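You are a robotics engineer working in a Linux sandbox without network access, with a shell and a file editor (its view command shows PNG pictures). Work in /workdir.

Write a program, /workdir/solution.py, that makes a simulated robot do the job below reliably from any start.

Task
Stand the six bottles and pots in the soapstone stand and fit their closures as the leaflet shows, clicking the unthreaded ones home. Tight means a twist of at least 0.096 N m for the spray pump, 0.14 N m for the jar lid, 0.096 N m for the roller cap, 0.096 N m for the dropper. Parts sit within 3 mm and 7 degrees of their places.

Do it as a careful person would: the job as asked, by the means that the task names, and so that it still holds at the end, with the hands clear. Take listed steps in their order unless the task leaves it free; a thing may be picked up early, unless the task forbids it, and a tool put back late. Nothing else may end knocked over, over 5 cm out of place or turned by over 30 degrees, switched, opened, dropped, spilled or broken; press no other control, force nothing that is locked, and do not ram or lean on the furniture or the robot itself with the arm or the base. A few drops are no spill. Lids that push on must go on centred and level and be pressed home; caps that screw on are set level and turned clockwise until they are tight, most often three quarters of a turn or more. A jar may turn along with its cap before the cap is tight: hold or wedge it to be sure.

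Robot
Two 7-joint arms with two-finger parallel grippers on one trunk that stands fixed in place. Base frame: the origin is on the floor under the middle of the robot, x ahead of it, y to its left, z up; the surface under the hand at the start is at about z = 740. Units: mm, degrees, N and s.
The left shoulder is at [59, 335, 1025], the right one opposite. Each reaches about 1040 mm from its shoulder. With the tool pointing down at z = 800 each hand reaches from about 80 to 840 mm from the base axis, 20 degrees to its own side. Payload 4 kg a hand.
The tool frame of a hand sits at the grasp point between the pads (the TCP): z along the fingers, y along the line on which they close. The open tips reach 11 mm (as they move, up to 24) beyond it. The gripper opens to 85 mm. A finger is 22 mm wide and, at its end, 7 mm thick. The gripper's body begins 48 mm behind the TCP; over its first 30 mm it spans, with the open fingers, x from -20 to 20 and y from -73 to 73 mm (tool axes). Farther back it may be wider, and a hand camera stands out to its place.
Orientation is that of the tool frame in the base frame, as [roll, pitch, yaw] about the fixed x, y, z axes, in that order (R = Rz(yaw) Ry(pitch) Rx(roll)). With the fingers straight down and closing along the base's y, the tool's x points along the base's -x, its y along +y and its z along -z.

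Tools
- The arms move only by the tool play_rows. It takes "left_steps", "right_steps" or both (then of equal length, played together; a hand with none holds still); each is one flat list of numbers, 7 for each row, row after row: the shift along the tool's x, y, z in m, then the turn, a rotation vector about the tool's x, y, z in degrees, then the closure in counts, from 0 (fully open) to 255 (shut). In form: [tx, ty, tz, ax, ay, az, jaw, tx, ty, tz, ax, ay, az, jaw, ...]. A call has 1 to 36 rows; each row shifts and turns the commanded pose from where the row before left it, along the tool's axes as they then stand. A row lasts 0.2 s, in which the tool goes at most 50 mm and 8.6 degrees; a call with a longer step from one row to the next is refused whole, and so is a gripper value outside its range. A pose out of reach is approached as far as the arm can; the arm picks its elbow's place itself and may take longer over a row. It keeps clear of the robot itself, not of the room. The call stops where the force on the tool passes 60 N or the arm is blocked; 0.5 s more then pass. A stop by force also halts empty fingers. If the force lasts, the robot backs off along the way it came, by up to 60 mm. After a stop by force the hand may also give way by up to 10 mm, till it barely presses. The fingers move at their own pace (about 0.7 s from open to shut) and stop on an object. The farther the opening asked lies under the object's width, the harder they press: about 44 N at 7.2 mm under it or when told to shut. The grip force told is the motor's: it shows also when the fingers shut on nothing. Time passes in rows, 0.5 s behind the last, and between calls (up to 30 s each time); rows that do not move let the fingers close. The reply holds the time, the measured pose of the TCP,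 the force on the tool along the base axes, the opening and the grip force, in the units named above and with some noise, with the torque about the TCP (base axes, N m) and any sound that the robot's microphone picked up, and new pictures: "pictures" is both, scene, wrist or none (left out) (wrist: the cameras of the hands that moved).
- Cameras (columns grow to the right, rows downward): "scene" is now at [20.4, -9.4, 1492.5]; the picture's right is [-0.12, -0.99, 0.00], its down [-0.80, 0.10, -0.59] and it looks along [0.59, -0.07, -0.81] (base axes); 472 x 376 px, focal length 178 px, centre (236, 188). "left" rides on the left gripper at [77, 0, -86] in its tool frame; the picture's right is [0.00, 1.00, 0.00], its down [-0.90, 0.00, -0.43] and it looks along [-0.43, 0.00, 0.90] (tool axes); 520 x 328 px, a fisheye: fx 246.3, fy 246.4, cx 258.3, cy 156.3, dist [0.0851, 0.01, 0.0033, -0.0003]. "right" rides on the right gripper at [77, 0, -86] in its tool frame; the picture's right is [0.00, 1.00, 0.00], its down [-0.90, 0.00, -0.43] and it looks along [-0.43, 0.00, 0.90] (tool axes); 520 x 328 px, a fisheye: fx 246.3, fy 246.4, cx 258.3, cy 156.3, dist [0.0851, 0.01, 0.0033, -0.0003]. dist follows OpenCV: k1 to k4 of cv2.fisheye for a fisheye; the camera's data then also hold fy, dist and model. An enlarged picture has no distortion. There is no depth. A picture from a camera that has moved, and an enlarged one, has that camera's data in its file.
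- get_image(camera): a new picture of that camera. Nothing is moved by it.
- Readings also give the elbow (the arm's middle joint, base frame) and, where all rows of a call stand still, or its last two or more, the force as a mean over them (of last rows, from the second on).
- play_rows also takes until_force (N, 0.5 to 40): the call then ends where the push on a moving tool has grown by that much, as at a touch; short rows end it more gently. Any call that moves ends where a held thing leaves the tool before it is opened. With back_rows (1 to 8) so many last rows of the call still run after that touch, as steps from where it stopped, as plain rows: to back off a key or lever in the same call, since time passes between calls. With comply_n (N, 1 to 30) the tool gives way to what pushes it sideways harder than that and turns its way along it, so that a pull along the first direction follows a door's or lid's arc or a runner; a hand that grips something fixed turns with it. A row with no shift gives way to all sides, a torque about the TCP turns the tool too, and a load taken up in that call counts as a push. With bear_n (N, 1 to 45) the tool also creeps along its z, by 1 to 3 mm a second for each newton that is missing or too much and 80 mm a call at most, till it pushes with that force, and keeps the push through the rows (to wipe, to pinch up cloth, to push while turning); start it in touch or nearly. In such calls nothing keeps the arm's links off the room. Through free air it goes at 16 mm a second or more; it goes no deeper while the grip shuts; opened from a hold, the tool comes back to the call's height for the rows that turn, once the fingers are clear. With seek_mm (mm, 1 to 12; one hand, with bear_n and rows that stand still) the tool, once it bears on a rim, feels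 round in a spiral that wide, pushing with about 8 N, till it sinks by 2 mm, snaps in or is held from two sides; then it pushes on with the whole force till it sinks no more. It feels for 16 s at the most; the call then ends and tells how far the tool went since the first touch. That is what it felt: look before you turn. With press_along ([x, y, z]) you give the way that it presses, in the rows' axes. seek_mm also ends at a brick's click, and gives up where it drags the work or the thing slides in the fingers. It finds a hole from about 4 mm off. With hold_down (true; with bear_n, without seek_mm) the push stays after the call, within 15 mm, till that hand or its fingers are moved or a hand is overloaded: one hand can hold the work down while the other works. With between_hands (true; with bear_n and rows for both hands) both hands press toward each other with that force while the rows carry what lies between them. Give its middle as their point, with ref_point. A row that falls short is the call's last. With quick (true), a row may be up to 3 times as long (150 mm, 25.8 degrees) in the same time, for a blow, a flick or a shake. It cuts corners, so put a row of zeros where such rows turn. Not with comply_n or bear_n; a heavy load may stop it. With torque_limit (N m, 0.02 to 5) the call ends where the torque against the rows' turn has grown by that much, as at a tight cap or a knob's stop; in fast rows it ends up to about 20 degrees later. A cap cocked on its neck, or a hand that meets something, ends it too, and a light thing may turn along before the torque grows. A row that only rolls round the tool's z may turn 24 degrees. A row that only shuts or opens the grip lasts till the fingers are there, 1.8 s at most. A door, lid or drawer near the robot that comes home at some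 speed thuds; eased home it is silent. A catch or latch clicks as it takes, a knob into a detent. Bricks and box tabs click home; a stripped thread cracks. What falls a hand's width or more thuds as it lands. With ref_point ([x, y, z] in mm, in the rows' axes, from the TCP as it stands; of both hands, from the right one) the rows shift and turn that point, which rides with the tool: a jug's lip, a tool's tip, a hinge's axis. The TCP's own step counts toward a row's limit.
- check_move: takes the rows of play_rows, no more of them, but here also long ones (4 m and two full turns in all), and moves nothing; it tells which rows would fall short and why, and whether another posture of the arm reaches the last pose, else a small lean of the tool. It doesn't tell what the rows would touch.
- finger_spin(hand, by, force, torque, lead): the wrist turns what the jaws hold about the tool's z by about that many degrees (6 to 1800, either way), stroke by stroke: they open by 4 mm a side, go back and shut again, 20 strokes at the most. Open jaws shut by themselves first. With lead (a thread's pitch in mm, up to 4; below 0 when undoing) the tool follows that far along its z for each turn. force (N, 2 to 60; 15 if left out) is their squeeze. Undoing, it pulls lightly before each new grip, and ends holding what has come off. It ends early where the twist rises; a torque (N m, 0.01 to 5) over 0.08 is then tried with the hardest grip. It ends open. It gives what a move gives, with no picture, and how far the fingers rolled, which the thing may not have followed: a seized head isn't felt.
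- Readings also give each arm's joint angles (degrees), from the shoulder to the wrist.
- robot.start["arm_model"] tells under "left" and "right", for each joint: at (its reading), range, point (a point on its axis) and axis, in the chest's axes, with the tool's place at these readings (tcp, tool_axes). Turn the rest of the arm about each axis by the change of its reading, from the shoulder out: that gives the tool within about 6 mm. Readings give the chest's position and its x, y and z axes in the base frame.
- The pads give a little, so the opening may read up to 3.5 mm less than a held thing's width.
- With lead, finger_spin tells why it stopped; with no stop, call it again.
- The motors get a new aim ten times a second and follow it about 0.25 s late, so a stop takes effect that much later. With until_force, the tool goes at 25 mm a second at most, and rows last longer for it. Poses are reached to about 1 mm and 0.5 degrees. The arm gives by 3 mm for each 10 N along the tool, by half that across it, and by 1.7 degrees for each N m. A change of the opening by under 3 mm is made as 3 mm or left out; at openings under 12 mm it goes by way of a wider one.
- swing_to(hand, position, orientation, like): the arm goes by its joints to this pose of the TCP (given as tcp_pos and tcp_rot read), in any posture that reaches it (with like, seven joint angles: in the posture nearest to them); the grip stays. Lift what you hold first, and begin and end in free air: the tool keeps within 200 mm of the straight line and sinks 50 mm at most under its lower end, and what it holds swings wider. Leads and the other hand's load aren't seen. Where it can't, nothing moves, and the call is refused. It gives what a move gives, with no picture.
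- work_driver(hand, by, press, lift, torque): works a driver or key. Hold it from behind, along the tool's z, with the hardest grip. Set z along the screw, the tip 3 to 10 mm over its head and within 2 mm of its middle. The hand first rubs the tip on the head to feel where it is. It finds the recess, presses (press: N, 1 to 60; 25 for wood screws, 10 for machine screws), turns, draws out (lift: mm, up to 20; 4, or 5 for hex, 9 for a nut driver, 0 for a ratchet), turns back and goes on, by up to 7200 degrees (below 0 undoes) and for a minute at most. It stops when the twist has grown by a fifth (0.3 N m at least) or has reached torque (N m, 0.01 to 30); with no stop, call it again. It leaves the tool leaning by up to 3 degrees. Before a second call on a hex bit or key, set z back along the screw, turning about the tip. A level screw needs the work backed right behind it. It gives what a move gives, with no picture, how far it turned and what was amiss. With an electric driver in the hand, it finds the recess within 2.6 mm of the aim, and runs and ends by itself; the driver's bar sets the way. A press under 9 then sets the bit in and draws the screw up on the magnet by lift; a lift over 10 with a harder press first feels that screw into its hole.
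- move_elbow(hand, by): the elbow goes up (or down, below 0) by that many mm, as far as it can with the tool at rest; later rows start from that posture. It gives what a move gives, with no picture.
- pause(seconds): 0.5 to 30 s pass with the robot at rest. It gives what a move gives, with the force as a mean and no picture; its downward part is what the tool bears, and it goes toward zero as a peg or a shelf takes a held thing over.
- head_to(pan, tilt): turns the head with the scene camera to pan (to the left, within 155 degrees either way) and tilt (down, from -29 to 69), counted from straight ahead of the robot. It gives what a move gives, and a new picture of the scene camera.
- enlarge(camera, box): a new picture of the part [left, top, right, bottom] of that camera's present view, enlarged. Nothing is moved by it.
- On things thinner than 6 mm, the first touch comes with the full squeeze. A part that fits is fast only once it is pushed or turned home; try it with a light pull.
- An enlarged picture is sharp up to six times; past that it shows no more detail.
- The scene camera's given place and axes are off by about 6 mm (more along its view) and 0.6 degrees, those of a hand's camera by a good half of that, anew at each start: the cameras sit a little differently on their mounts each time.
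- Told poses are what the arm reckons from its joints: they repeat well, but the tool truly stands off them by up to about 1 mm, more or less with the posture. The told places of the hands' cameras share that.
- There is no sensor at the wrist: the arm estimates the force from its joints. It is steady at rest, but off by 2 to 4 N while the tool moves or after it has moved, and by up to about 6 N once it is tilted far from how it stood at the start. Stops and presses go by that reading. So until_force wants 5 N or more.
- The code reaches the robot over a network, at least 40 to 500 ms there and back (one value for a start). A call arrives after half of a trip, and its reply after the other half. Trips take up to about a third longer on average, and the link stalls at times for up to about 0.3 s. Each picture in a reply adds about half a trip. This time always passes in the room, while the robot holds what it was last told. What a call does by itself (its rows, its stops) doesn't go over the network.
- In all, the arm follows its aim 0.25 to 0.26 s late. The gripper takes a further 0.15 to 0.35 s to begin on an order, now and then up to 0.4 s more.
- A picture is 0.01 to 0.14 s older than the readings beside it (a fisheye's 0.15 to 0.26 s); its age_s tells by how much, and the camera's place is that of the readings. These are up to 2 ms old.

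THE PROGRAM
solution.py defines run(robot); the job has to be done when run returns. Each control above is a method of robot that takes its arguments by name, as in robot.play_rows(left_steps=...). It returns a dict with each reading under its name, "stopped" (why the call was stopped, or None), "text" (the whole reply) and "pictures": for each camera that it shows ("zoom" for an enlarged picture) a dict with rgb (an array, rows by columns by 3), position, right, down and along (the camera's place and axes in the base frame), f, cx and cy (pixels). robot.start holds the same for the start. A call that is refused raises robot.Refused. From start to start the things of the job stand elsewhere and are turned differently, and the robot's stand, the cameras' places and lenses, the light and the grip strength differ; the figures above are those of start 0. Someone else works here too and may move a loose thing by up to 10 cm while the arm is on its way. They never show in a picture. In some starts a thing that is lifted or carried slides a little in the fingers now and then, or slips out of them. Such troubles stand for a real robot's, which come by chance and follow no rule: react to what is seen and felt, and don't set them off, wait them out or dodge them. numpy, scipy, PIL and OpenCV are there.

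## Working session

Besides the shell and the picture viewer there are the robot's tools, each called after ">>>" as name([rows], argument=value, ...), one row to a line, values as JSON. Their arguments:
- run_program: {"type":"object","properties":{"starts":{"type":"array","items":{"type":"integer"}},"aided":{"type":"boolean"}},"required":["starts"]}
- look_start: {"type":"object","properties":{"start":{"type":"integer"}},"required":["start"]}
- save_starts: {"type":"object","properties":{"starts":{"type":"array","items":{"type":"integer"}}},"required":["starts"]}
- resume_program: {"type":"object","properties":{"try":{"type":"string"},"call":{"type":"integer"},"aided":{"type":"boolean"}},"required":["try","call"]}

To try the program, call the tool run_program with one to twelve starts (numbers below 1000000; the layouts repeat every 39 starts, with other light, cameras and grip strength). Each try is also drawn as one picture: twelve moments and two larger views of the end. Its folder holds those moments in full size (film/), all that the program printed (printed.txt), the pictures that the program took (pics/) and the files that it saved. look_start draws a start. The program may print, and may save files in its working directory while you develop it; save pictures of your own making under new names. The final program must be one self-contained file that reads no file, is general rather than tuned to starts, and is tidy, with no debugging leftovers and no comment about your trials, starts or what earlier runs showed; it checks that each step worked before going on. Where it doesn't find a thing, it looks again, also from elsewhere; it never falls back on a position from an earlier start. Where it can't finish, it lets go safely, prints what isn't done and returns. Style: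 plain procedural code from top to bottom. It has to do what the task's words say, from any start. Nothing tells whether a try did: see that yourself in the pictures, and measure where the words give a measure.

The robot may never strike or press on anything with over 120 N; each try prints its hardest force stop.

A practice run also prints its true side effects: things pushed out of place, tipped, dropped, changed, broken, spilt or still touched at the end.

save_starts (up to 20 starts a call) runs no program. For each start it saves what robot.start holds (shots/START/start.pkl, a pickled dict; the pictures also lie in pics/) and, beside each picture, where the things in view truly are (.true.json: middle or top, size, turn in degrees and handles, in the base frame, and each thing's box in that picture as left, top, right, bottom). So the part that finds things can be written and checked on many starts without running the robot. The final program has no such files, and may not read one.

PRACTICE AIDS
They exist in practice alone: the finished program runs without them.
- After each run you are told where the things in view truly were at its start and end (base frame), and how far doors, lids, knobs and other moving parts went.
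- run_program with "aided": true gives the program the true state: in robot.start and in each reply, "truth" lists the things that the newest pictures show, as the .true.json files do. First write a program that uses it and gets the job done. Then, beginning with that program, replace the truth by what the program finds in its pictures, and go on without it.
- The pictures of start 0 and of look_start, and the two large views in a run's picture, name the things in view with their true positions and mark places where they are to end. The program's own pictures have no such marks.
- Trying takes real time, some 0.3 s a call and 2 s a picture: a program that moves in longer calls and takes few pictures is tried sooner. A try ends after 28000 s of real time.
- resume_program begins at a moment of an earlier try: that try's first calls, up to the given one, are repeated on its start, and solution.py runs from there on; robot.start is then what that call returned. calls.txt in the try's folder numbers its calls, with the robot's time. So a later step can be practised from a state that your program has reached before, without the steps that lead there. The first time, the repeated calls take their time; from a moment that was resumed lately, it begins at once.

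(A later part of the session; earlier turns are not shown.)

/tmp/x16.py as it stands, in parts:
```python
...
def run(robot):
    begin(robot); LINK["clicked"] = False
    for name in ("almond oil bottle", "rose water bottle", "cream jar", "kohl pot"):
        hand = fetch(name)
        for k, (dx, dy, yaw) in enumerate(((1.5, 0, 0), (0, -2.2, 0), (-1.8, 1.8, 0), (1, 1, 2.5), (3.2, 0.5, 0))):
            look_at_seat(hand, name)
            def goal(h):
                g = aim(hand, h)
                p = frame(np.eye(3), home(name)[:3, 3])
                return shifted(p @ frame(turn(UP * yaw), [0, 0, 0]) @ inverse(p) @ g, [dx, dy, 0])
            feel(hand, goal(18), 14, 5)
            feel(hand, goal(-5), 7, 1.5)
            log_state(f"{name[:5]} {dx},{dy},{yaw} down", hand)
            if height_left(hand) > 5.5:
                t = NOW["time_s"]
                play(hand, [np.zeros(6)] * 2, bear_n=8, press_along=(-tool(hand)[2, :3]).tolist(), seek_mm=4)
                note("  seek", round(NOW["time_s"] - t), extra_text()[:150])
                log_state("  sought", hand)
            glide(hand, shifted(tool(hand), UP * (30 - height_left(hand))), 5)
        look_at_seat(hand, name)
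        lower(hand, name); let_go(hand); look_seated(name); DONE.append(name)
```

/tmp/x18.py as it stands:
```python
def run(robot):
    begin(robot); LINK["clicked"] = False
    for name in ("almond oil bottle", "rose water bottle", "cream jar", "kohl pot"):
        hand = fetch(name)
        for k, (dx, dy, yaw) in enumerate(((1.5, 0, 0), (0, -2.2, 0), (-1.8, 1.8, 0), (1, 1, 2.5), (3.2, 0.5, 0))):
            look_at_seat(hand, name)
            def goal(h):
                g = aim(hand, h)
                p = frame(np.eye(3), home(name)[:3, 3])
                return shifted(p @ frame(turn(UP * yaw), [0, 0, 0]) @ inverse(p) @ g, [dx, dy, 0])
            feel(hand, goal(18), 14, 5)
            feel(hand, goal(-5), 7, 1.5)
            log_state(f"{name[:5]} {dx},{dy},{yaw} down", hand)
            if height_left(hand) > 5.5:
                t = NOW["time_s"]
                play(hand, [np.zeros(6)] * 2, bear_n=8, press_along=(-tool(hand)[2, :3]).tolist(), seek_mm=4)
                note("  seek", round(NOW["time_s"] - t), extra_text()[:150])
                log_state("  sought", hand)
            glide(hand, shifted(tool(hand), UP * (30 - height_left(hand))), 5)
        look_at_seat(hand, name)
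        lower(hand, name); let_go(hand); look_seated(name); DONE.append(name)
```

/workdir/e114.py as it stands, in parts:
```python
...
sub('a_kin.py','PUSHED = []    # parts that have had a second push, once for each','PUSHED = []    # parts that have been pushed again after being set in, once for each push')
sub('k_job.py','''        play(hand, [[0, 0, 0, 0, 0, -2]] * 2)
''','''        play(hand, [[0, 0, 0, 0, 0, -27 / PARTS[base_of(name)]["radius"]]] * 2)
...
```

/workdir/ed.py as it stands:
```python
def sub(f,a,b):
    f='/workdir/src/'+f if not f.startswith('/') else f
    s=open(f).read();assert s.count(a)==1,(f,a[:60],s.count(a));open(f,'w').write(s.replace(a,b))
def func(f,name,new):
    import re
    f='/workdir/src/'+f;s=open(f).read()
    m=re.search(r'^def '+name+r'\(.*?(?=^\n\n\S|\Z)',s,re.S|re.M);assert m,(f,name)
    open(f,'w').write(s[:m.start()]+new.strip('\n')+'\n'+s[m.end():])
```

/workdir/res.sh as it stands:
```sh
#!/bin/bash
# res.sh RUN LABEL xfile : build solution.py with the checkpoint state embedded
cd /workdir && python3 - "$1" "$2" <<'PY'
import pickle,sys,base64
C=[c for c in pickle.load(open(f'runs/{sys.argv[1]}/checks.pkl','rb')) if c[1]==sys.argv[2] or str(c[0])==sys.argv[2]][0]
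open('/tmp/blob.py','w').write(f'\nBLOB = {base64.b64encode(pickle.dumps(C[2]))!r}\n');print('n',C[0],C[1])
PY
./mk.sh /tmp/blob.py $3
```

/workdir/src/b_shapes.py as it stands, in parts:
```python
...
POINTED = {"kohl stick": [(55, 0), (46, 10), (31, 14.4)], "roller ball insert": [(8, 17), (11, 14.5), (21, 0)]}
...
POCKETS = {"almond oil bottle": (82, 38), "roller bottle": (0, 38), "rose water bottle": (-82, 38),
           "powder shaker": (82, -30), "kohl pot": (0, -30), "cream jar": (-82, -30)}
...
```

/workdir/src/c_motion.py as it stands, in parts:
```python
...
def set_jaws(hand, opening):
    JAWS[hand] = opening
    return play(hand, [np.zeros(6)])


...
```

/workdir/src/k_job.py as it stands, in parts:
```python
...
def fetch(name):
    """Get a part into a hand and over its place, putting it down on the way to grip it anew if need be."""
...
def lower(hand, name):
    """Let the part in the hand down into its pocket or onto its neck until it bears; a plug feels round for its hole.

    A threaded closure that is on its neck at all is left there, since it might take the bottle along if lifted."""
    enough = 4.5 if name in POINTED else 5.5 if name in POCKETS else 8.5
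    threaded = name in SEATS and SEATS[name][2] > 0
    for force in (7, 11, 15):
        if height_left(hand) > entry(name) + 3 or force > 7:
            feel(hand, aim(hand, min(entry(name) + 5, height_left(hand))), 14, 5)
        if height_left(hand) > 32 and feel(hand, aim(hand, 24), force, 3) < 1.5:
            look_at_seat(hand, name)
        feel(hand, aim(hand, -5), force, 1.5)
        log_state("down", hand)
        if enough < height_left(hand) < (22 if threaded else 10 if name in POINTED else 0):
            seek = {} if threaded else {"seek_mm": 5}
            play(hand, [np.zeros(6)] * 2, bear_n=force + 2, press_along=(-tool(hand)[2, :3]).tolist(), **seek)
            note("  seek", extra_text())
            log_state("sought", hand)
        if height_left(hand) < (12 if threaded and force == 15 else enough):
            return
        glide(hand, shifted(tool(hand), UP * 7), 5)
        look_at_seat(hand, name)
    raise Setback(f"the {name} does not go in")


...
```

```bash
cd /workdir && cp final_a.py solution.py; grep -e " down " -e seek -e sought -e "seated" runs/048_start1029/notes.txt | cut -d' ' -f4- | sed 's/  */ /g; s/ False//' | cut -c1-150;  grep " hold " runs/048_start1029/notes.txt | sed 's/.*hold [a-z ]*//; s/  */ /g' | awk '{printf "%s | ", $0}' | cut -c1-2200
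```

```text
almon 1.5,0,0 down [ 1.14 0.31 10.7 ] [ 1.2 0.5 -1.8] 32.00
 seek 3 left_mean force: [-1.08, 0.56, -0.67] / right_mean force: [0.22, 0.73, 3.66] / right joints allow a turn about the tool's z of: [360.0, -100.0
 sought [ 0.77 -0.52 -0.7 ] [2.5 1.7 0.2] 32.00
almon 0,-2.2,0 down [ 0.79 -1.31 10.95] [ 1.4 2.4 -2. ] 32.00
 seek 3 left_mean force: [-1.09, 0.69, -0.55] / right_mean force: [1.61, 2.28, 1.86] / right joints allow a turn about the tool's z of: [360.0, -100.0
 sought [ 0.71 -0.55 -0.65] [ 3.7 1.8 -2.5] 32.00
almon -1.8,1.8,0 down [-0.99 1.51 10.66] [ 2.2 2.5 -0.9] 32.00
 seek 6 left_mean force: [-1.11, 0.77, -0.49] / right_mean force: [3.16, -0.87, 5.6] / right joints allow a turn about the tool's z of: [360.0, -100.0
 sought [-1.28 0.57 4.16] [ 0.8 1. -2.7] 32.00
almon 1,1,2.5 down [1.48 0.14 2.15] [ 1.5 0.9 -3.8] 32.00
almon 3.2,0.5,0 down [2.63 0. 1.4 ] [ 0.8 -1.8 -0.4] 32.00
down [0.67 0.19 2.1 ] [ 1.5 0.2 -1.8] 32.00
seated almond oil bottle -0.21 (8.34 5.81 29.99) -0.63
0.30 0.30 [-0.01 -0.07 -0.3 ] [0.05 0.08 0.01] 32.00 | 0.31 0.31 [ 0.34 0.03 -0.15] [0.06 0.2 0.01] 32.00 | 0.30 0.30 [-0. -0.04 -0.57] [-0.04 0.54 -0. ] 32.00 | 0.23 0.23 [-0.14 -0.06 -0.41] [-0.04 0.51 0.01] 32.00 | 0.18 0.18 [-1.3 -0.04 -0.76] [-0.01 -1.17 -0.02] 32.00 | 0.18 0.18 [-1.31 0.04 -0.14] [ 0.03 -2.06 -0. ] 32.00 | 0.16 0.16 [-1.02 -0.02 -0.67] [-0.01 -0.91 -0.02] 32.00 | 
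```

```bash
cd /workdir && grep -n "firm" src/*.py | cut -c1-200; sed -i 's/^        hand = fetch(name)/        hand = fetch(name); set_jaws(hand, 0)/; s/extra_text()\[:150\]/extra_text()[-170:]/' /tmp/x18.py; cat x5.py /tmp/x18.py > /tmp/x16.py; ./res.sh 042_start1029 "begin almond oil bottle" /tmp/x16.py
```

```text
src/h_track.py:136:def confirm(name, doubts, tried):
src/h_track.py:156:    if confirm(name, doubts, tried):
src/h_track.py:167:        if confirm(name, doubts, tried):
src/h_track.py:195:        confirm(name, [(name, pose) for score, pose, *_ in found
src/h_track.py:257:            confirm(name, doubts, [])
src/h_track.py:262:                confirm(name, doubts, [])
src/i_plan.py:165:                                  "firm": name in POCKETS and grip_cost[k] > 2, "start": starts[start], "goal": goals[goal]},
src/i_plan.py:340:                                    "play": 5, "start": POSES[name], "grip": inverse(POSES[name]) @ picks[k], "firm": False})
src/j_hands.py:5:def squeeze(hand, size, firm=False):
src/j_hands.py:6:    """Close the jaws on a part: lightly on a wide one unless told to be firm, and hard on a narrow one."""
src/j_hands.py:7:    set_jaws(hand, 0 if firm or size <= 20 else size - 3.5)
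src/j_hands.py:45:        squeeze(hand, plan["size"], plan["firm"])
n 152 begin almond oil bottle
```

>>> resume_program(try="042_start1029", call=152)

```text
start 1029: the program ran to its end; ended at 723 s after 310 calls; force stops 0; side effects: none; picture: runs/049_start1029/film.png
truly, at the start (base frame, mm): soapstone stand middle [522.0, -101.0, 751.0], turned 162.0 degrees; rose water bottle middle [676.0, 305.0, 793.0], turned -33.0 degrees; roller bottle middle [441.0, 229.0, 776.0], turned -22.0 degrees; almond oil bottle middle [575.0, -479.0, 784.0], turned -26.0 degrees; cream jar middle [639.0, 190.0, 767.0], turned 1.0 degrees; kohl pot middle [645.0, -432.0, 770.0], turned 174.0 degrees; powder shaker middle [510.0, -540.0, 781.0], turned 79.0 degrees; inner disc middle [766.0, 286.0, 755.0], turned -64.0 degrees; spray pump middle [571.0, 218.0, 762.0], turned 104.0 degrees; spray nozzle middle [674.0, 255.0, 757.0], turned -53.0 degrees; spray cap middle [727.0, -45.0, 753.0], turned 100.0 degrees; jar lid middle [739.0, -170.0, 752.0], turned 116.0 degrees; roller ball insert middle [516.0, 355.0, 748.0], turned 72.0 degrees; roller cap middle [474.0, 275.0, 762.0], turned -180.0 degrees; dropper middle [565.0, -397.0, 763.0], turned -114.0 degrees; sifter middle [456.0, -455.0, 753.0], turned -99.0 degrees
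truly, at the end (base frame, mm): soapstone stand middle [522.0, -101.0, 751.0], turned 162.0 degrees; rose water bottle middle [588.0, -162.0, 793.0], turned 162.0 degrees; roller bottle middle [441.0, 229.0, 776.0], turned -22.0 degrees; almond oil bottle middle [433.0, -110.0, 784.0], turned 162.0 degrees; cream jar middle [610.0, -97.0, 767.0], turned 71.0 degrees; kohl pot middle [532.0, -71.0, 770.0], turned 161.0 degrees; spray pump middle [571.0, 218.0, 762.0], turned 104.0 degrees; spray cap middle [727.0, -45.0, 753.0], turned 100.0 degrees; jar lid middle [739.0, -170.0, 752.0], turned 116.0 degrees; roller ball insert middle [516.0, 355.0, 748.0], turned 72.0 degrees; roller cap middle [474.0, 275.0, 762.0], turned -180.0 degrees; dropper middle [565.0, -397.0, 763.0], turned -114.0 degrees; sifter middle [456.0, -455.0, 753.0], turned -99.0 degrees; shaker cap middle [451.0, -322.0, 757.0], turned 152.0 degrees; kohl stopper middle [644.0, -374.0, 757.0], turned -178.0 degrees; face care leaflet middle [881.0, -113.0, 873.0], turned -90.0 degrees
```

```bash
cd /workdir && cp final_a.py solution.py; grep -e " down " -e sought -e "seated" runs/049_start1029/notes.txt | cut -d' ' -f2,4- | sed 's/  */ /g; s/ False//' | cut -c1-150; grep seek runs/049_start1029/notes.txt | sed 's/.*\/ //; s/[-0-9.]\+/N/g' | sort | uniq -c;  grep " hold " runs/049_start1029/notes.txt | sed 's/.*hold [a-z ]*//; s/  */ /g; s/\] .*/]/' | awk '{printf "%s | ", $0}' | cut -c1-1500
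```

```text
261s almon 1.5,0,0 down [ 1.08 0.32 -0.16] [ 1.5 0.1 -1.4] 32.00
269s almon 0,-2.2,0 down [ 0.32 -0.88 -0.26] [ 2. 2.3 -0.1] 32.00
276s almon -1.8,1.8,0 down [-0.68 1.61 11.25] [ 2.9 1.4 -0.8] 32.00
280s sought [-0.42 0.67 -0.45] [ 1.2 0.1 -1.3] 32.00
287s almon 1,1,2.5 down [ 0.77 0.81 11.39] [ 1.4 -0.4 -1. ] 32.00
290s sought [-0.2 -0.47 -0.51] [ 0.5 0.4 -1.1] 32.00
297s almon 3.2,0.5,0 down [ 3.98 0.3 12.55] [ 0.6 0.6 -2.8] 32.00
305s sought [-0.47 -0.52 -0.55] [ 1.4 0.2 -1.9] 32.00
313s down [ 0.47 0.74 -0.5 ] [ 1. 2.7 -1.2] 32.00
327s seated almond oil bottle 0.65 (0.74 -0.30 0.25) -0.15
388s rose 1.5,0,0 down [0.46 0.63 9.54] [0.4 1.2 0.2] 36.10
391s sought [-0.35 1.07 -0.77] [-0.6 1.5 0.7] 36.10
398s rose 0,-2.2,0 down [ 0.36 -1.23 10.45] [ 0.4 1.7 -0.2] 36.10
402s sought [-0.32 -0.26 -0.75] [-0.1 1.2 2.1] 36.10
410s rose -1.8,1.8,0 down [-0.96 0.89 7.93] [0.6 0.8 1.3] 36.10
415s sought [-0.53 -0.44 -1. ] [-0.3 1.4 0.1] 36.10
422s rose 1,1,2.5 down [ 1.04 1.18 10.68] [ 0. 0.6 -0.1] 36.10
427s sought [-0.04 0.72 -0.7 ] [-0.5 0.4 0.5] 36.10
435s rose 3.2,0.5,0 down [ 3.25 -0.04 12.1 ] [-0.2 1. 0.7] 36.10
440s sought [-1.02 0.74 -0.83] [-0.1 -1.6 1.9] 36.10
449s down [ 0.18 0.2 -0.84] [0.1 0.8 1.5] 36.10
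470s seated rose water bottle 0.75 (0.46 -0.50 0.27) -0.17
525s cream 1.5,0,0 down [ 1.22 0.36 10.53] [-0.3 2.5 0.8] 41.20
529s sought [ 0.42 -0.01 -0.77] [-0.9 0.9 -0.2] 41.20
536s cream 0,-2.2,0 down [ 0.16 -1.59 10.51] [-0.7 0.6 0.9] 41.20
541s sought [-1.14 -0.64 -0.99] [1.2 0.7 0.9] 41.20
549s cream -1.8,1.8,0 down [-0.74 0.2 8.22] [1.4 0.3 1.4] 41.20
553s sought [-0.67 -0.22 -0.97] [0.9 0.1 1.6] 41.20
560s cream 1,1,2.5 down [ 1.14 0.22 10.89] [ 1. 0.7 -1. ] 41.20
563s sought [-0.01 -0.44 -1.1 ] [0.3 0.5 1.6] 41.20
570s cream 3.2,0.5,0 down [ 4.2 0.22 12.13] [-0.3 2. 0.8] 41.20
575s sought [-0.05 -0.24 -0.87] [0.3 1.5 1.5] 41.20
584s down [-0.01 -0.22 -0.63] [0.4 0.4 1.6] 41.20
607s seated cream jar 0.66 (0.39 -1.11 0.31) -89.97
656s kohl 1.5,0,0 down [ 0.46 0.44 10.51] [ 0.5 1.4 -2.3] 29.90
659s sought [-0.62 -0.41 -0.29] [ 2.4 -0.2 -0.7] 29.90
668s kohl 0,-2.2,0 down [ 0.13 -0.62 -0.22] [ 1.8 2.5 -1.1] 29.90
675s kohl -1.8,1.8,0 down [-0.89 1.81 11.31] [ 2.3 -0.3 -0.3] 29.90
679s sought [-0.51 0.75 -0.29] [ 2.6 0.5 -0.3] 29.90
686s kohl 1,1,2.5 down [ 1.21 0.79 11.23] [ 2.2 0.1 -1.7] 29.90
690s sought [-0.29 0.33 -0.16] [ 1.4 -0.6 -0.6] 29.90
697s kohl 3.2,0.5,0 down [ 3.07 0.52 12.83] [0.6 0. 0.4] 29.90
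701s sought [-0.94 -0.44 -0.27] [ 1.2 0.1 -1.6] 29.90
710s down [ 0.23 0.39 -0.1 ] [ 1.6 -0.5 -0.6] 29.90
723s seated kohl pot 0.66 (0.56 -0.68 0.78) -0.62
      3 stopped in row N (left hand): it sank and bears again, or is held from two sides; the comman
      2 stopped in row N (left hand): it sank and bears again, or is held from two sides; the command
      5 stopped in row N (left hand): it sank and bears again, or is held from two sides; the commande
      1 stopped in row N (right hand): it sank and bears again, or is held from two sides; the c
      1 stopped in row N (right hand): it sank and bears again, or is held from two sides; the co
      3 stopped in row N (right hand): it sank and bears again, or is held from two sides; the com
      2 stopped in row N (right hand): it sank and bears again, or is held from two sides; the comm
0.33 0.33 [-0.1 -0.07 -0.41] | 0.29 0.29 [ 0.16 0.01 -0.31] | 0.28 0.28 [ 0.22 0.06 -0.37] | 0.29 0.29 [ 0.4 0.17 -0.15] | 0.29 0.29 [ 0.12 0.07 -0.31] | 0.30 0.30 [ 0.05 0.08 -0.28] | 0.30 0.30 [ 0.23 0.02 -0.32] | 0.52 0.52 [-0.15 0.08 0.14] | 0.55 0.55 [-0.12 -0.48 0.27] | 0.51 0.51 [-0.31 -0.56 0.4 ] | 0.52 0.52 [ 0.04 -0.44 0.62] | 0.52 0.52 [-0.49 -0.57 0.27] | 0.56 0.56 [-0.21 -0.26 0.43] | 0.51 0.51 [-0.15 -0.47 0.43] | 0.67 0.67 [-0.1 0.38 -0.07] | 0.64 0.64 [-0.58 0.67 0.07] | 0.57 0.57 [-0.79 0.48 0.17] | 0.56 0.56 [-0.58 0.4 0.12] | 0.60 0.60 [-0.41 0.48 0.09] | 0.60 0.60 [-0.5 0.19 0.08] | 0.65 0.65 [-0.76 0.45 -0.29] | 0.44 0.44 [-0.11 -0.07 -0.09] | 0.38 0.38 [0.1 0.01 0.11] | 0.35 0.35 [-0.09 -0.06 -0.06] | 0.38 0.38 [-0.02 -0.03 0.03] | 0.36 0.36 [-0.07 -0.2 0.01] | 0.38 0.38 [-0.1 -0.19 -0. ] | 0.35 0.35 [ 0. -0.06 0.06] | 
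```

```bash
cd /workdir && cat > e115.py <<'EOF'
from ed import *
sub('k_job.py','(22 if threaded else 10 if name in POINTED else 0)','(22 if threaded or name in POCKETS else 10 if name in POINTED else 0)')
sub('k_job.py','until it bears; a plug feels round for its hole.','until it bears; a bottle or plug feels round for its hole.')
sub('k_job.py','''    hand = fetch(name)
''','''    hand = fetch(name)
    if name in POCKETS:
        set_jaws(hand, 0)    # lest the pocket's rim push the bottle up in the fingers
''')
EOF
python3 e115.py; for x in "1036 sifter" "1038 sifter" "1032 kohl.stick"; do set -- $x; echo "== $1"; grep -e "inspect $2" -e "plan $2" -e "nudged $2" -e "SETBACK $2" -e "hunt $2" runs/042_start$1/notes.txt | cut -c1-130 | sed 's/  */ /g'; done
```

```text
== 1036
1439 2665s v367 inspect sifter 0.72 <[ 464.5 -447.3 750.4] t53.6> (0.72 0.46)
1439 2665s v367 plan sifter None r c6.0 w34 pl13 pick17 put40 tipz9
1471 2715s v374 inspect sifter 0.68 <[ 458.1 -399.6 746.3] t29.1> (-0.05 0.68)
1471 2715s v374 plan sifter None r c3.9 w34 pl13 pick15 put20 tipz6
1502 2763s v381 inspect sifter 0.62 <[ 458.6 -400.8 746.3] t29.7> (-0.10 0.62)
1502 2763s v381 plan sifter None r c4.0 w34 pl13 pick12 put20 tipz6
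1534 2810s v388 inspect sifter 0.57 <[ 459.4 -399.3 746.5] t31.7> (-0.03 0.57)
1534 2810s v388 plan sifter None r c4.9 w34 pl13 pick13 put20 tipz6
1566 2858s v395 inspect sifter 0.70 <[ 458.6 -399.6 746.2] t29.6> (0.02 0.70)
1566 2858s v395 plan sifter None r c3.9 w34 pl13 pick11 put20 tipz6
1595 2899s v402 inspect sifter 0.50 <[ 458.7 -399.3 746.1] t29.7> (0.11 0.50)
1595 2899s v402 plan sifter None r c4.8 w34 pl13 pick16 put20 tipz6
1615 2934s v405 SETBACK sifter there is no way to grip the sifter
1685 3010s v436 inspect sifter 0.59 <[ 458.4 -399.7 746. ] t29.1> (-0.06 0.59)
1685 3010s v436 plan sifter None r c4.0 w34 pl13 pick11 put20 tipz6
1715 3055s v443 inspect sifter 0.71 <[ 426.3 -400.8 740.2] t0.0> (0.71 0.71)
1715 3055s v443 plan sifter r c5.0 w34 pl13 pick0 put0 tipz6 None
== 1038
1379 2475s v343 inspect sifter 0.65 <[ 487.2 -461.1 745.4] t24.1> (0.41 0.65)
1379 2475s v343 plan sifter None r c3.7 w34 pl13 pick14 put10 tipz4
1411 2522s v350 inspect sifter 0.67 <[ 462.2 -404.9 748.4] t40.3> (-0.30 0.67)
1411 2522s v350 plan sifter None r c4.9 w34 pl13 pick13 put30 tipz8
1442 2564s v357 inspect sifter 0.68 <[ 461.5 -405.1 747.7] t37.9> (-0.22 0.68)
1442 2564s v357 plan sifter None r c4.2 w34 pl13 pick11 put30 tipz8
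1470 2600s v364 inspect sifter 0.63 <[ 461.9 -405. 748.1] t39.0> (-0.08 0.63)
1470 2600s v364 plan sifter None r c4.4 w34 pl13 pick12 put30 tipz8
1498 2643s v371 inspect sifter 0.65 <[ 462.2 -404.6 748.1] t39.8> (-0.11 0.65)
1498 2643s v371 plan sifter None r c4.4 w34 pl13 pick13 put30 tipz8
1529 2684s v378 inspect sifter 0.69 <[ 462.3 -405.7 748.3] t40.9> (-0.21 0.69)
1529 2684s v378 plan sifter None r c4.6 w34 pl13 pick14 put30 tipz8
1548 2717s v381 SETBACK sifter there is no way to grip the sifter
1618 2790s v412 inspect sifter 0.68 <[ 462.2 -405.1 748.3] t40.9> (0.68 0.68)
1618 2790s v412 plan sifter None r c4.7 w34 pl13 pick14 put30 tipz8
1649 2836s v419 inspect sifter 0.62 <[ 432.7 -404.2 740. ] t0.0> (0.62 0.62)
1649 2836s v419 plan sifter r c5.7 w34 pl13 pick0 put0 tipz6 None
== 1032
1286 2312s v310 inspect kohl stick 0.51 <[ 808.4 -330.8 751.1] t95.7> (0.51 0.51)
1286 2312s v310 plan kohl stick None None
1286 2312s v310 plan kohl stick nudge r [12. 16. 0.] lean 18 size 0
1291 2351s v310 nudged kohl stick [11.76 16.18 0. ] [13.2 16.93 1.62]
1354 2411s v338 inspect kohl stick 0.57 <[ 814.6 -320.6 747.3] t90.1> (0.57 0.57)
1354 2411s v338 plan kohl stick None None
1354 2411s v338 plan kohl stick nudge r [ -0. -20. 0.] lean 18 size 0
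1359 2452s v338 nudged kohl stick [ -0. -20. 0.] [ 0.45 -22. 2.22]
1423 2512s v366 inspect kohl stick 0.55 <[ 817.4 -332.8 747.5] t90.1> (0.55 0.55)
1423 2512s v366 plan kohl stick None None
1423 2512s v366 plan kohl stick nudge r [12. 16. 0.] lean 33 size 0
1428 2550s v366 nudged kohl stick [11.76 16.18 0. ] [11.85 16.33 1.75]
1491 2614s v394 inspect kohl stick 0.53 <[ 815.6 -326.4 747.4] t90.1> (0.53 0.53)
1491 2614s v394 plan kohl stick None None
1491 2614s v394 plan kohl stick nudge r [-36. 26. 0.] lean 33 size 0
1498 2657s v394 nudged kohl stick [-36.41 26.45 0. ] [-33.63 26.03 4.19]
1559 2722s v422 inspect kohl stick 0.62 <[ 811.2 -319. 747.5] t90.1> (0.61 0.62)
1559 2722s v422 plan kohl stick None None
1559 2722s v422 plan kohl stick nudge r [ 0. 20. 0.] lean 18 size 0
1564 2760s v422 nudged kohl stick [ 0. 20. 0.] [ 0.86 21.31 -0.52]
1625 2818s v450 inspect kohl stick 0.58 <[ 810.3 -308.4 747.4] t90.1> (0.58 0.58)
1625 2818s v450 plan kohl stick None None
1625 2818s v450 plan kohl stick nudge r [-6. 19. 0.] lean 18 size 0
1630 2856s v450 nudged kohl stick [-6.18 19.02 0. ] [-6.71 21.02 0.17]
1680 2898s v474 SETBACK kohl stick there is no way to grip the kohl stick
1751 2970s v505 inspect kohl stick 0.58 <[ 811.8 -294.4 747.2] t90.0> (0.58 0.58)
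1751 2970s v505 plan kohl stick None None
1751 2970s v505 plan kohl stick nudge r [-12. 16. 0.] lean 18 size 0
1756 3008s v505 nudged kohl stick [-11.76 16.18 0. ] [-12.65 16.19 0.83]
1818 3065s v533 inspect kohl stick 0.63 <[ 823.1 -286.9 747.5] t90.1> (0.63 0.63)
1818 3065s v533 plan kohl stick None None
1818 3065s v533 plan kohl stick nudge r [ 6. -19. 0.] lean 33 size 0
1823 3105s v533 nudged kohl stick [ 6.18 -19.02 0. ] [ 6.48 -20.32 1.16]
1884 3159s v561 inspect kohl stick 0.60 <[ 834.4 -303. 747.6] t90.1> (0.60 0.60)
1884 3159s v561 plan kohl stick None None
1884 3159s v561 plan kohl stick nudge r [ 26. -36. 0.] lean 18 size 0
1889 3208s v561 nudged kohl stick [ 26.45 -36.41 0. ] [ 25.86 -36.92 0.9 ]
1952 3269s v589 inspect kohl stick 0.59 <[ 866. -342.8 747.5] t90.1> (0.59 0.59)
1952 3269s v589 plan kohl stick r c11.8 w14 pl13 pick50 put40 tipz31 None
```

```bash
cd /workdir && ls && ls src && wc -l src/* && cat mk.sh && ls runs | tail -20
```

```text
__pycache__
dbg.py
dev.py
e100.py
e101.py
e102.py
e103.py
e104.py
e105.py
e106.py
e107.py
e110.py
e111.py
e112.py
e113.py
e114.py
e115.py
e31.py
e32.py
e33.py
e70.py
e71.py
e72.py
e73.py
e80.py
e81.py
e82.py
e83.py
e84.py
e85.py
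e86.py
e87.py
e88.py
e89.py
e90.py
e91.py
e92.py
ed.py
fake.py
final_a.py
found
hard.pkl
lib.py
lib0.py
mk.sh
mkfinal.py
mos.py
old
par.sh
part.sh
pics
res.sh
runs
sh.sh
shapefit.py
shots
solution.py
src
start0
sum.sh
t1.py
t10.py
t100.py
t101.py
t102.py
t103.py
t104.py
t105.py
t106.py
t107.py
t108.py
t109.py
t11.py
t110.py
t111.py
t112.py
t113.py
t114.py
t115.py
t116.py
t117.py
t118.py
t119.py
t12.py
t13.py
t14.py
t15.py
t16.py
t17.py
t18.py
t19.py
t2.py
t20.py
t21.py
t22.py
t23.py
t24.py
t25.py
t26.py
t27.py
t28.py
t29.py
t3.py
t30.py
t31.py
t4.py
t40.py
t41.py
t42.py
t43.py
t44.py
t45.py
t46.py
t47.py
t48.py
t5.py
t50.py
t51.py
t52.py
t53.py
t54.py
t55.py
t56.py
t6.py
t60.py
t61.py
t62.py
t63.py
t64.py
t65.py
t66.py
t67.py
t68.py
t69.py
t7.py
t70.py
t71.py
t8.py
t80.py
t81.py
t82.py
t83.py
t84.py
t85.py
t86.py
t87.py
t88.py
t89.py
t9.py
t90.py
t91.py
t92.py
t93.py
t94.py
t95.py
t96.py
t97.py
t98.py
t99.py
tab.py
x1.py
x10.py
x11.py
x12.py
x2.py
x3.py
x4.py
x5.py
x6.py
x7.py
x8.py
x9.py
xlib.py
a_kin.py
b_shapes.py
c_motion.py
d_camera.py
e_room.py
f_edges.py
g_find.py
g_look.py
h_track.py
i_plan.py
j_hands.py
k_job.py
   187 src/a_kin.py
   250 src/b_shapes.py
   288 src/c_motion.py
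   101 src/d_camera.py
    93 src/e_room.py
   163 src/f_edges.py
   364 src/g_find.py
   145 src/g_look.py
   262 src/h_track.py
   367 src/i_plan.py
   196 src/j_hands.py
   380 src/k_job.py
  2796 total
#!/bin/sh
cd /workdir && cat src/[a-x]_*.py dbg.py "$@" > solution.py && python3 -m py_compile solution.py
042_start1036
042_start1037
042_start1038
042_start1039
042_start1040
043_start1029
044_start1029
045_start1033
045_start1040
045_start60
045_start66
045_start69
046_start1033
046_start1040
046_start60
046_start66
046_start69
047_start1029
048_start1029
049_start1029
```

```bash
cd /workdir && grep -n "board" runs/042_start1036/notes.txt | head -20; grep -n "board" runs/042_start1038/notes.txt | head; grep -n "def parkings" -A60 src/i_plan.py
```

```text
176:747 1287s v208 board (0.88 5.35) (0.86 5.35) [ 0.17  0.   -0.05] [-0.    0.   -0.02]
182:814 1396s v236 board (0.93 5.39) (0.92 5.39) [ 0.09  0.01 -0.09] [ 0. -0. -0.]
190:884 1507s v265 board (0.93 5.45) (0.91 5.45) [ 0.13  0.07 -0.06] [ 0.   -0.01 -0.  ]
430:1673 2990s v432 board (0.94 4.64) (0.41 4.87) [-24.32   0.03   0.05] [-0.01 -0.02  0.  ]
108:568 880s v175 board (0.90 4.61) (0.90 4.61) [ 0.01  0.06 -0.02] [ 0.01 -0.02 -0.02]
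222:925 1501s v261 board (0.88 4.67) (0.87 4.67) [ 0.01  0.18 -0.03] [ 0.01 -0.01 -0.01]
432:1606 2770s v408 board (0.94 4.72) (0.42 4.87) [-30.25  -0.07  -0.01] [-0.02 -0.01  0.05]
208:def parkings(name, lying):
209-    """Moves that leave a part in the open, upright or lying; a squat one may be let go aslant, to tip by itself."""
210-    shape = PARTS[name]
211-    tilt = min(shape["rests"], key=lambda rest: abs(rest - 90)) if lying else 0
212-    squat = 0.35 < shape["radius"] / shape["height"] < 0.7 and not shape["square"] and name not in SLEEVED
213-    if (abs(tilt - 90) > 15 if lying else name in SLEEVED) or not grip_ease(name, POSES[name], (), 65, 7):
214-        return
215-    for slant, place in itertools.product((0, 20) if squat else (0,), free_places(name, 6)):
216-        goals, rests = resting_poses(name, place, tilt + slant), resting_poses(name, place, tilt)
217-        plan = plan_move(name, goals, 60, 25, extra=raising_costs(goals) if lying else 0)
218-        if plan:
219-            yield dict(plan, rest=max(rests, key=lambda pose: np.sum(pose[:3, :3] * plan["goal"][:3, :3])))
220-
221-
222-def grips_at(name, pose, skip, most_lean, play_room, pinching=False):
223-    """The tool poses that grip a part at a pose, its widths there, and for each hand the costs and postures."""
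224-    grips, sizes, grip_cost = grip_table(name, roll_of(name, pose), pinching)
225-    starts = pose[None] if PARTS[name]["square"] else spun(pose, 12)
226-    picks, sizes = (starts[:, None] @ grips).reshape(-1, 4, 4), np.tile(sizes, len(starts))
227-    cost = room_costs(picks, sizes, [name, *skip], most_lean, play_room, 1.2 * pinching) + np.tile(grip_cost, len(starts))
228-    return picks, sizes, {hand: reach_costs(hand, picks, cost) for hand in HANDS}
229-
230-
231-def grip_ease(name, pose, skip=(), most_lean=50, play_room=13):
232-    """From 0 up: how many and how good the grips are that a part at a pose allows."""
233-    reaches = grips_at(name, pose, skip, most_lean, play_room)[2]
234-    return np.exp(-np.minimum(*(cost for cost, _ in reaches.values())) / 4).sum()
235-
236-
237-def touches(name, tips, way):
238-    """Tool poses in which the shut fingers, coming along a direction toward some points, are about to touch a part."""
239-    fingers, own = hand_points(0), np.array(part_prisms(name, POSES[name]))
240-    leans = [np.eye(3)] + [turn(lean * turn(UP * side)[:, 0]) for lean in (18, 33, 47) for side in range(0, 360, 30)]
241-    heading, ends = np.degrees(np.arctan2(way[1], way[0])), corners(frame(np.eye(3), UP * tip_reach(0)), (11, 7.3))
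242-    rotations = [lean @ hand_down(heading + yaw) for lean in leans for yaw in range(0, 360, 90)]
243-    poses = np.array([frame(rotation, tip - 80 * way - rotation[:, 2] * tip_reach(0) * [1, 1, 0]
244-                            - UP * (ends @ rotation[2]).min())
245-                      for rotation in rotations for tip in tips]).reshape(-1, 4, 4)
246-    for _ in range(8 * bool(len(poses))):
247-        gaps = nearest(poses, fingers[:6], own)
248-        poses[:, :3, 3] += way * (gaps.min(axis=1, keepdims=True) - 3)
249-    return poses[(gaps[:, :4].min(axis=1) < 4) & (nearest(poses, fingers[6:], own, 5).min(axis=1) > 4)] if len(poses) else poses
250-
251-
252-def push_costs(name, poses, push):
253-    """What it costs for the shut fingers to come to each pose and go on by a push."""
254-    fingers, others, own = hand_points(0), obstacles(skip=[name]), np.array(part_prisms(name, POSES[name]))
255-    cost = lean_of(poses) / 12 + (poses[:, 2, 3] + poses[:, 2, 2] * tip_reach(0) - ROOM["top"]) / 5
256-    for snag in SNAGS:
257-        cost += 8 * (np.linalg.norm(poses[:, :3, 3] - snag[:3, 3], axis=1) < 10)
258-    steps = [(frame(np.eye(3), share * (push + 4 * unit(push))), 0, others) for share in (0, 1, 0.5, 0.25, 0.75)]
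259-    for shift, back, prisms in steps + [(np.eye(4), back, np.r_[others, own]) for back in (20, BACK)]:
260-        todo = np.nonzero(np.isfinite(cost))[0]
261-        if len(todo):
262-            gaps = nearest(shift @ backed(poses[todo], back), fingers, prisms, 8)
263-            cost[todo] += np.where(gaps.min(axis=1) < 1.5, np.inf, (8 - gaps[:, 4:].min(axis=1)) / 16)
264-    return cost
265-
266-
267-def shoved(name, start, push):
268-    """Where the shut fingers, going some way from a pose, leave a part as it slides and turns; None if it gets jammed."""
```

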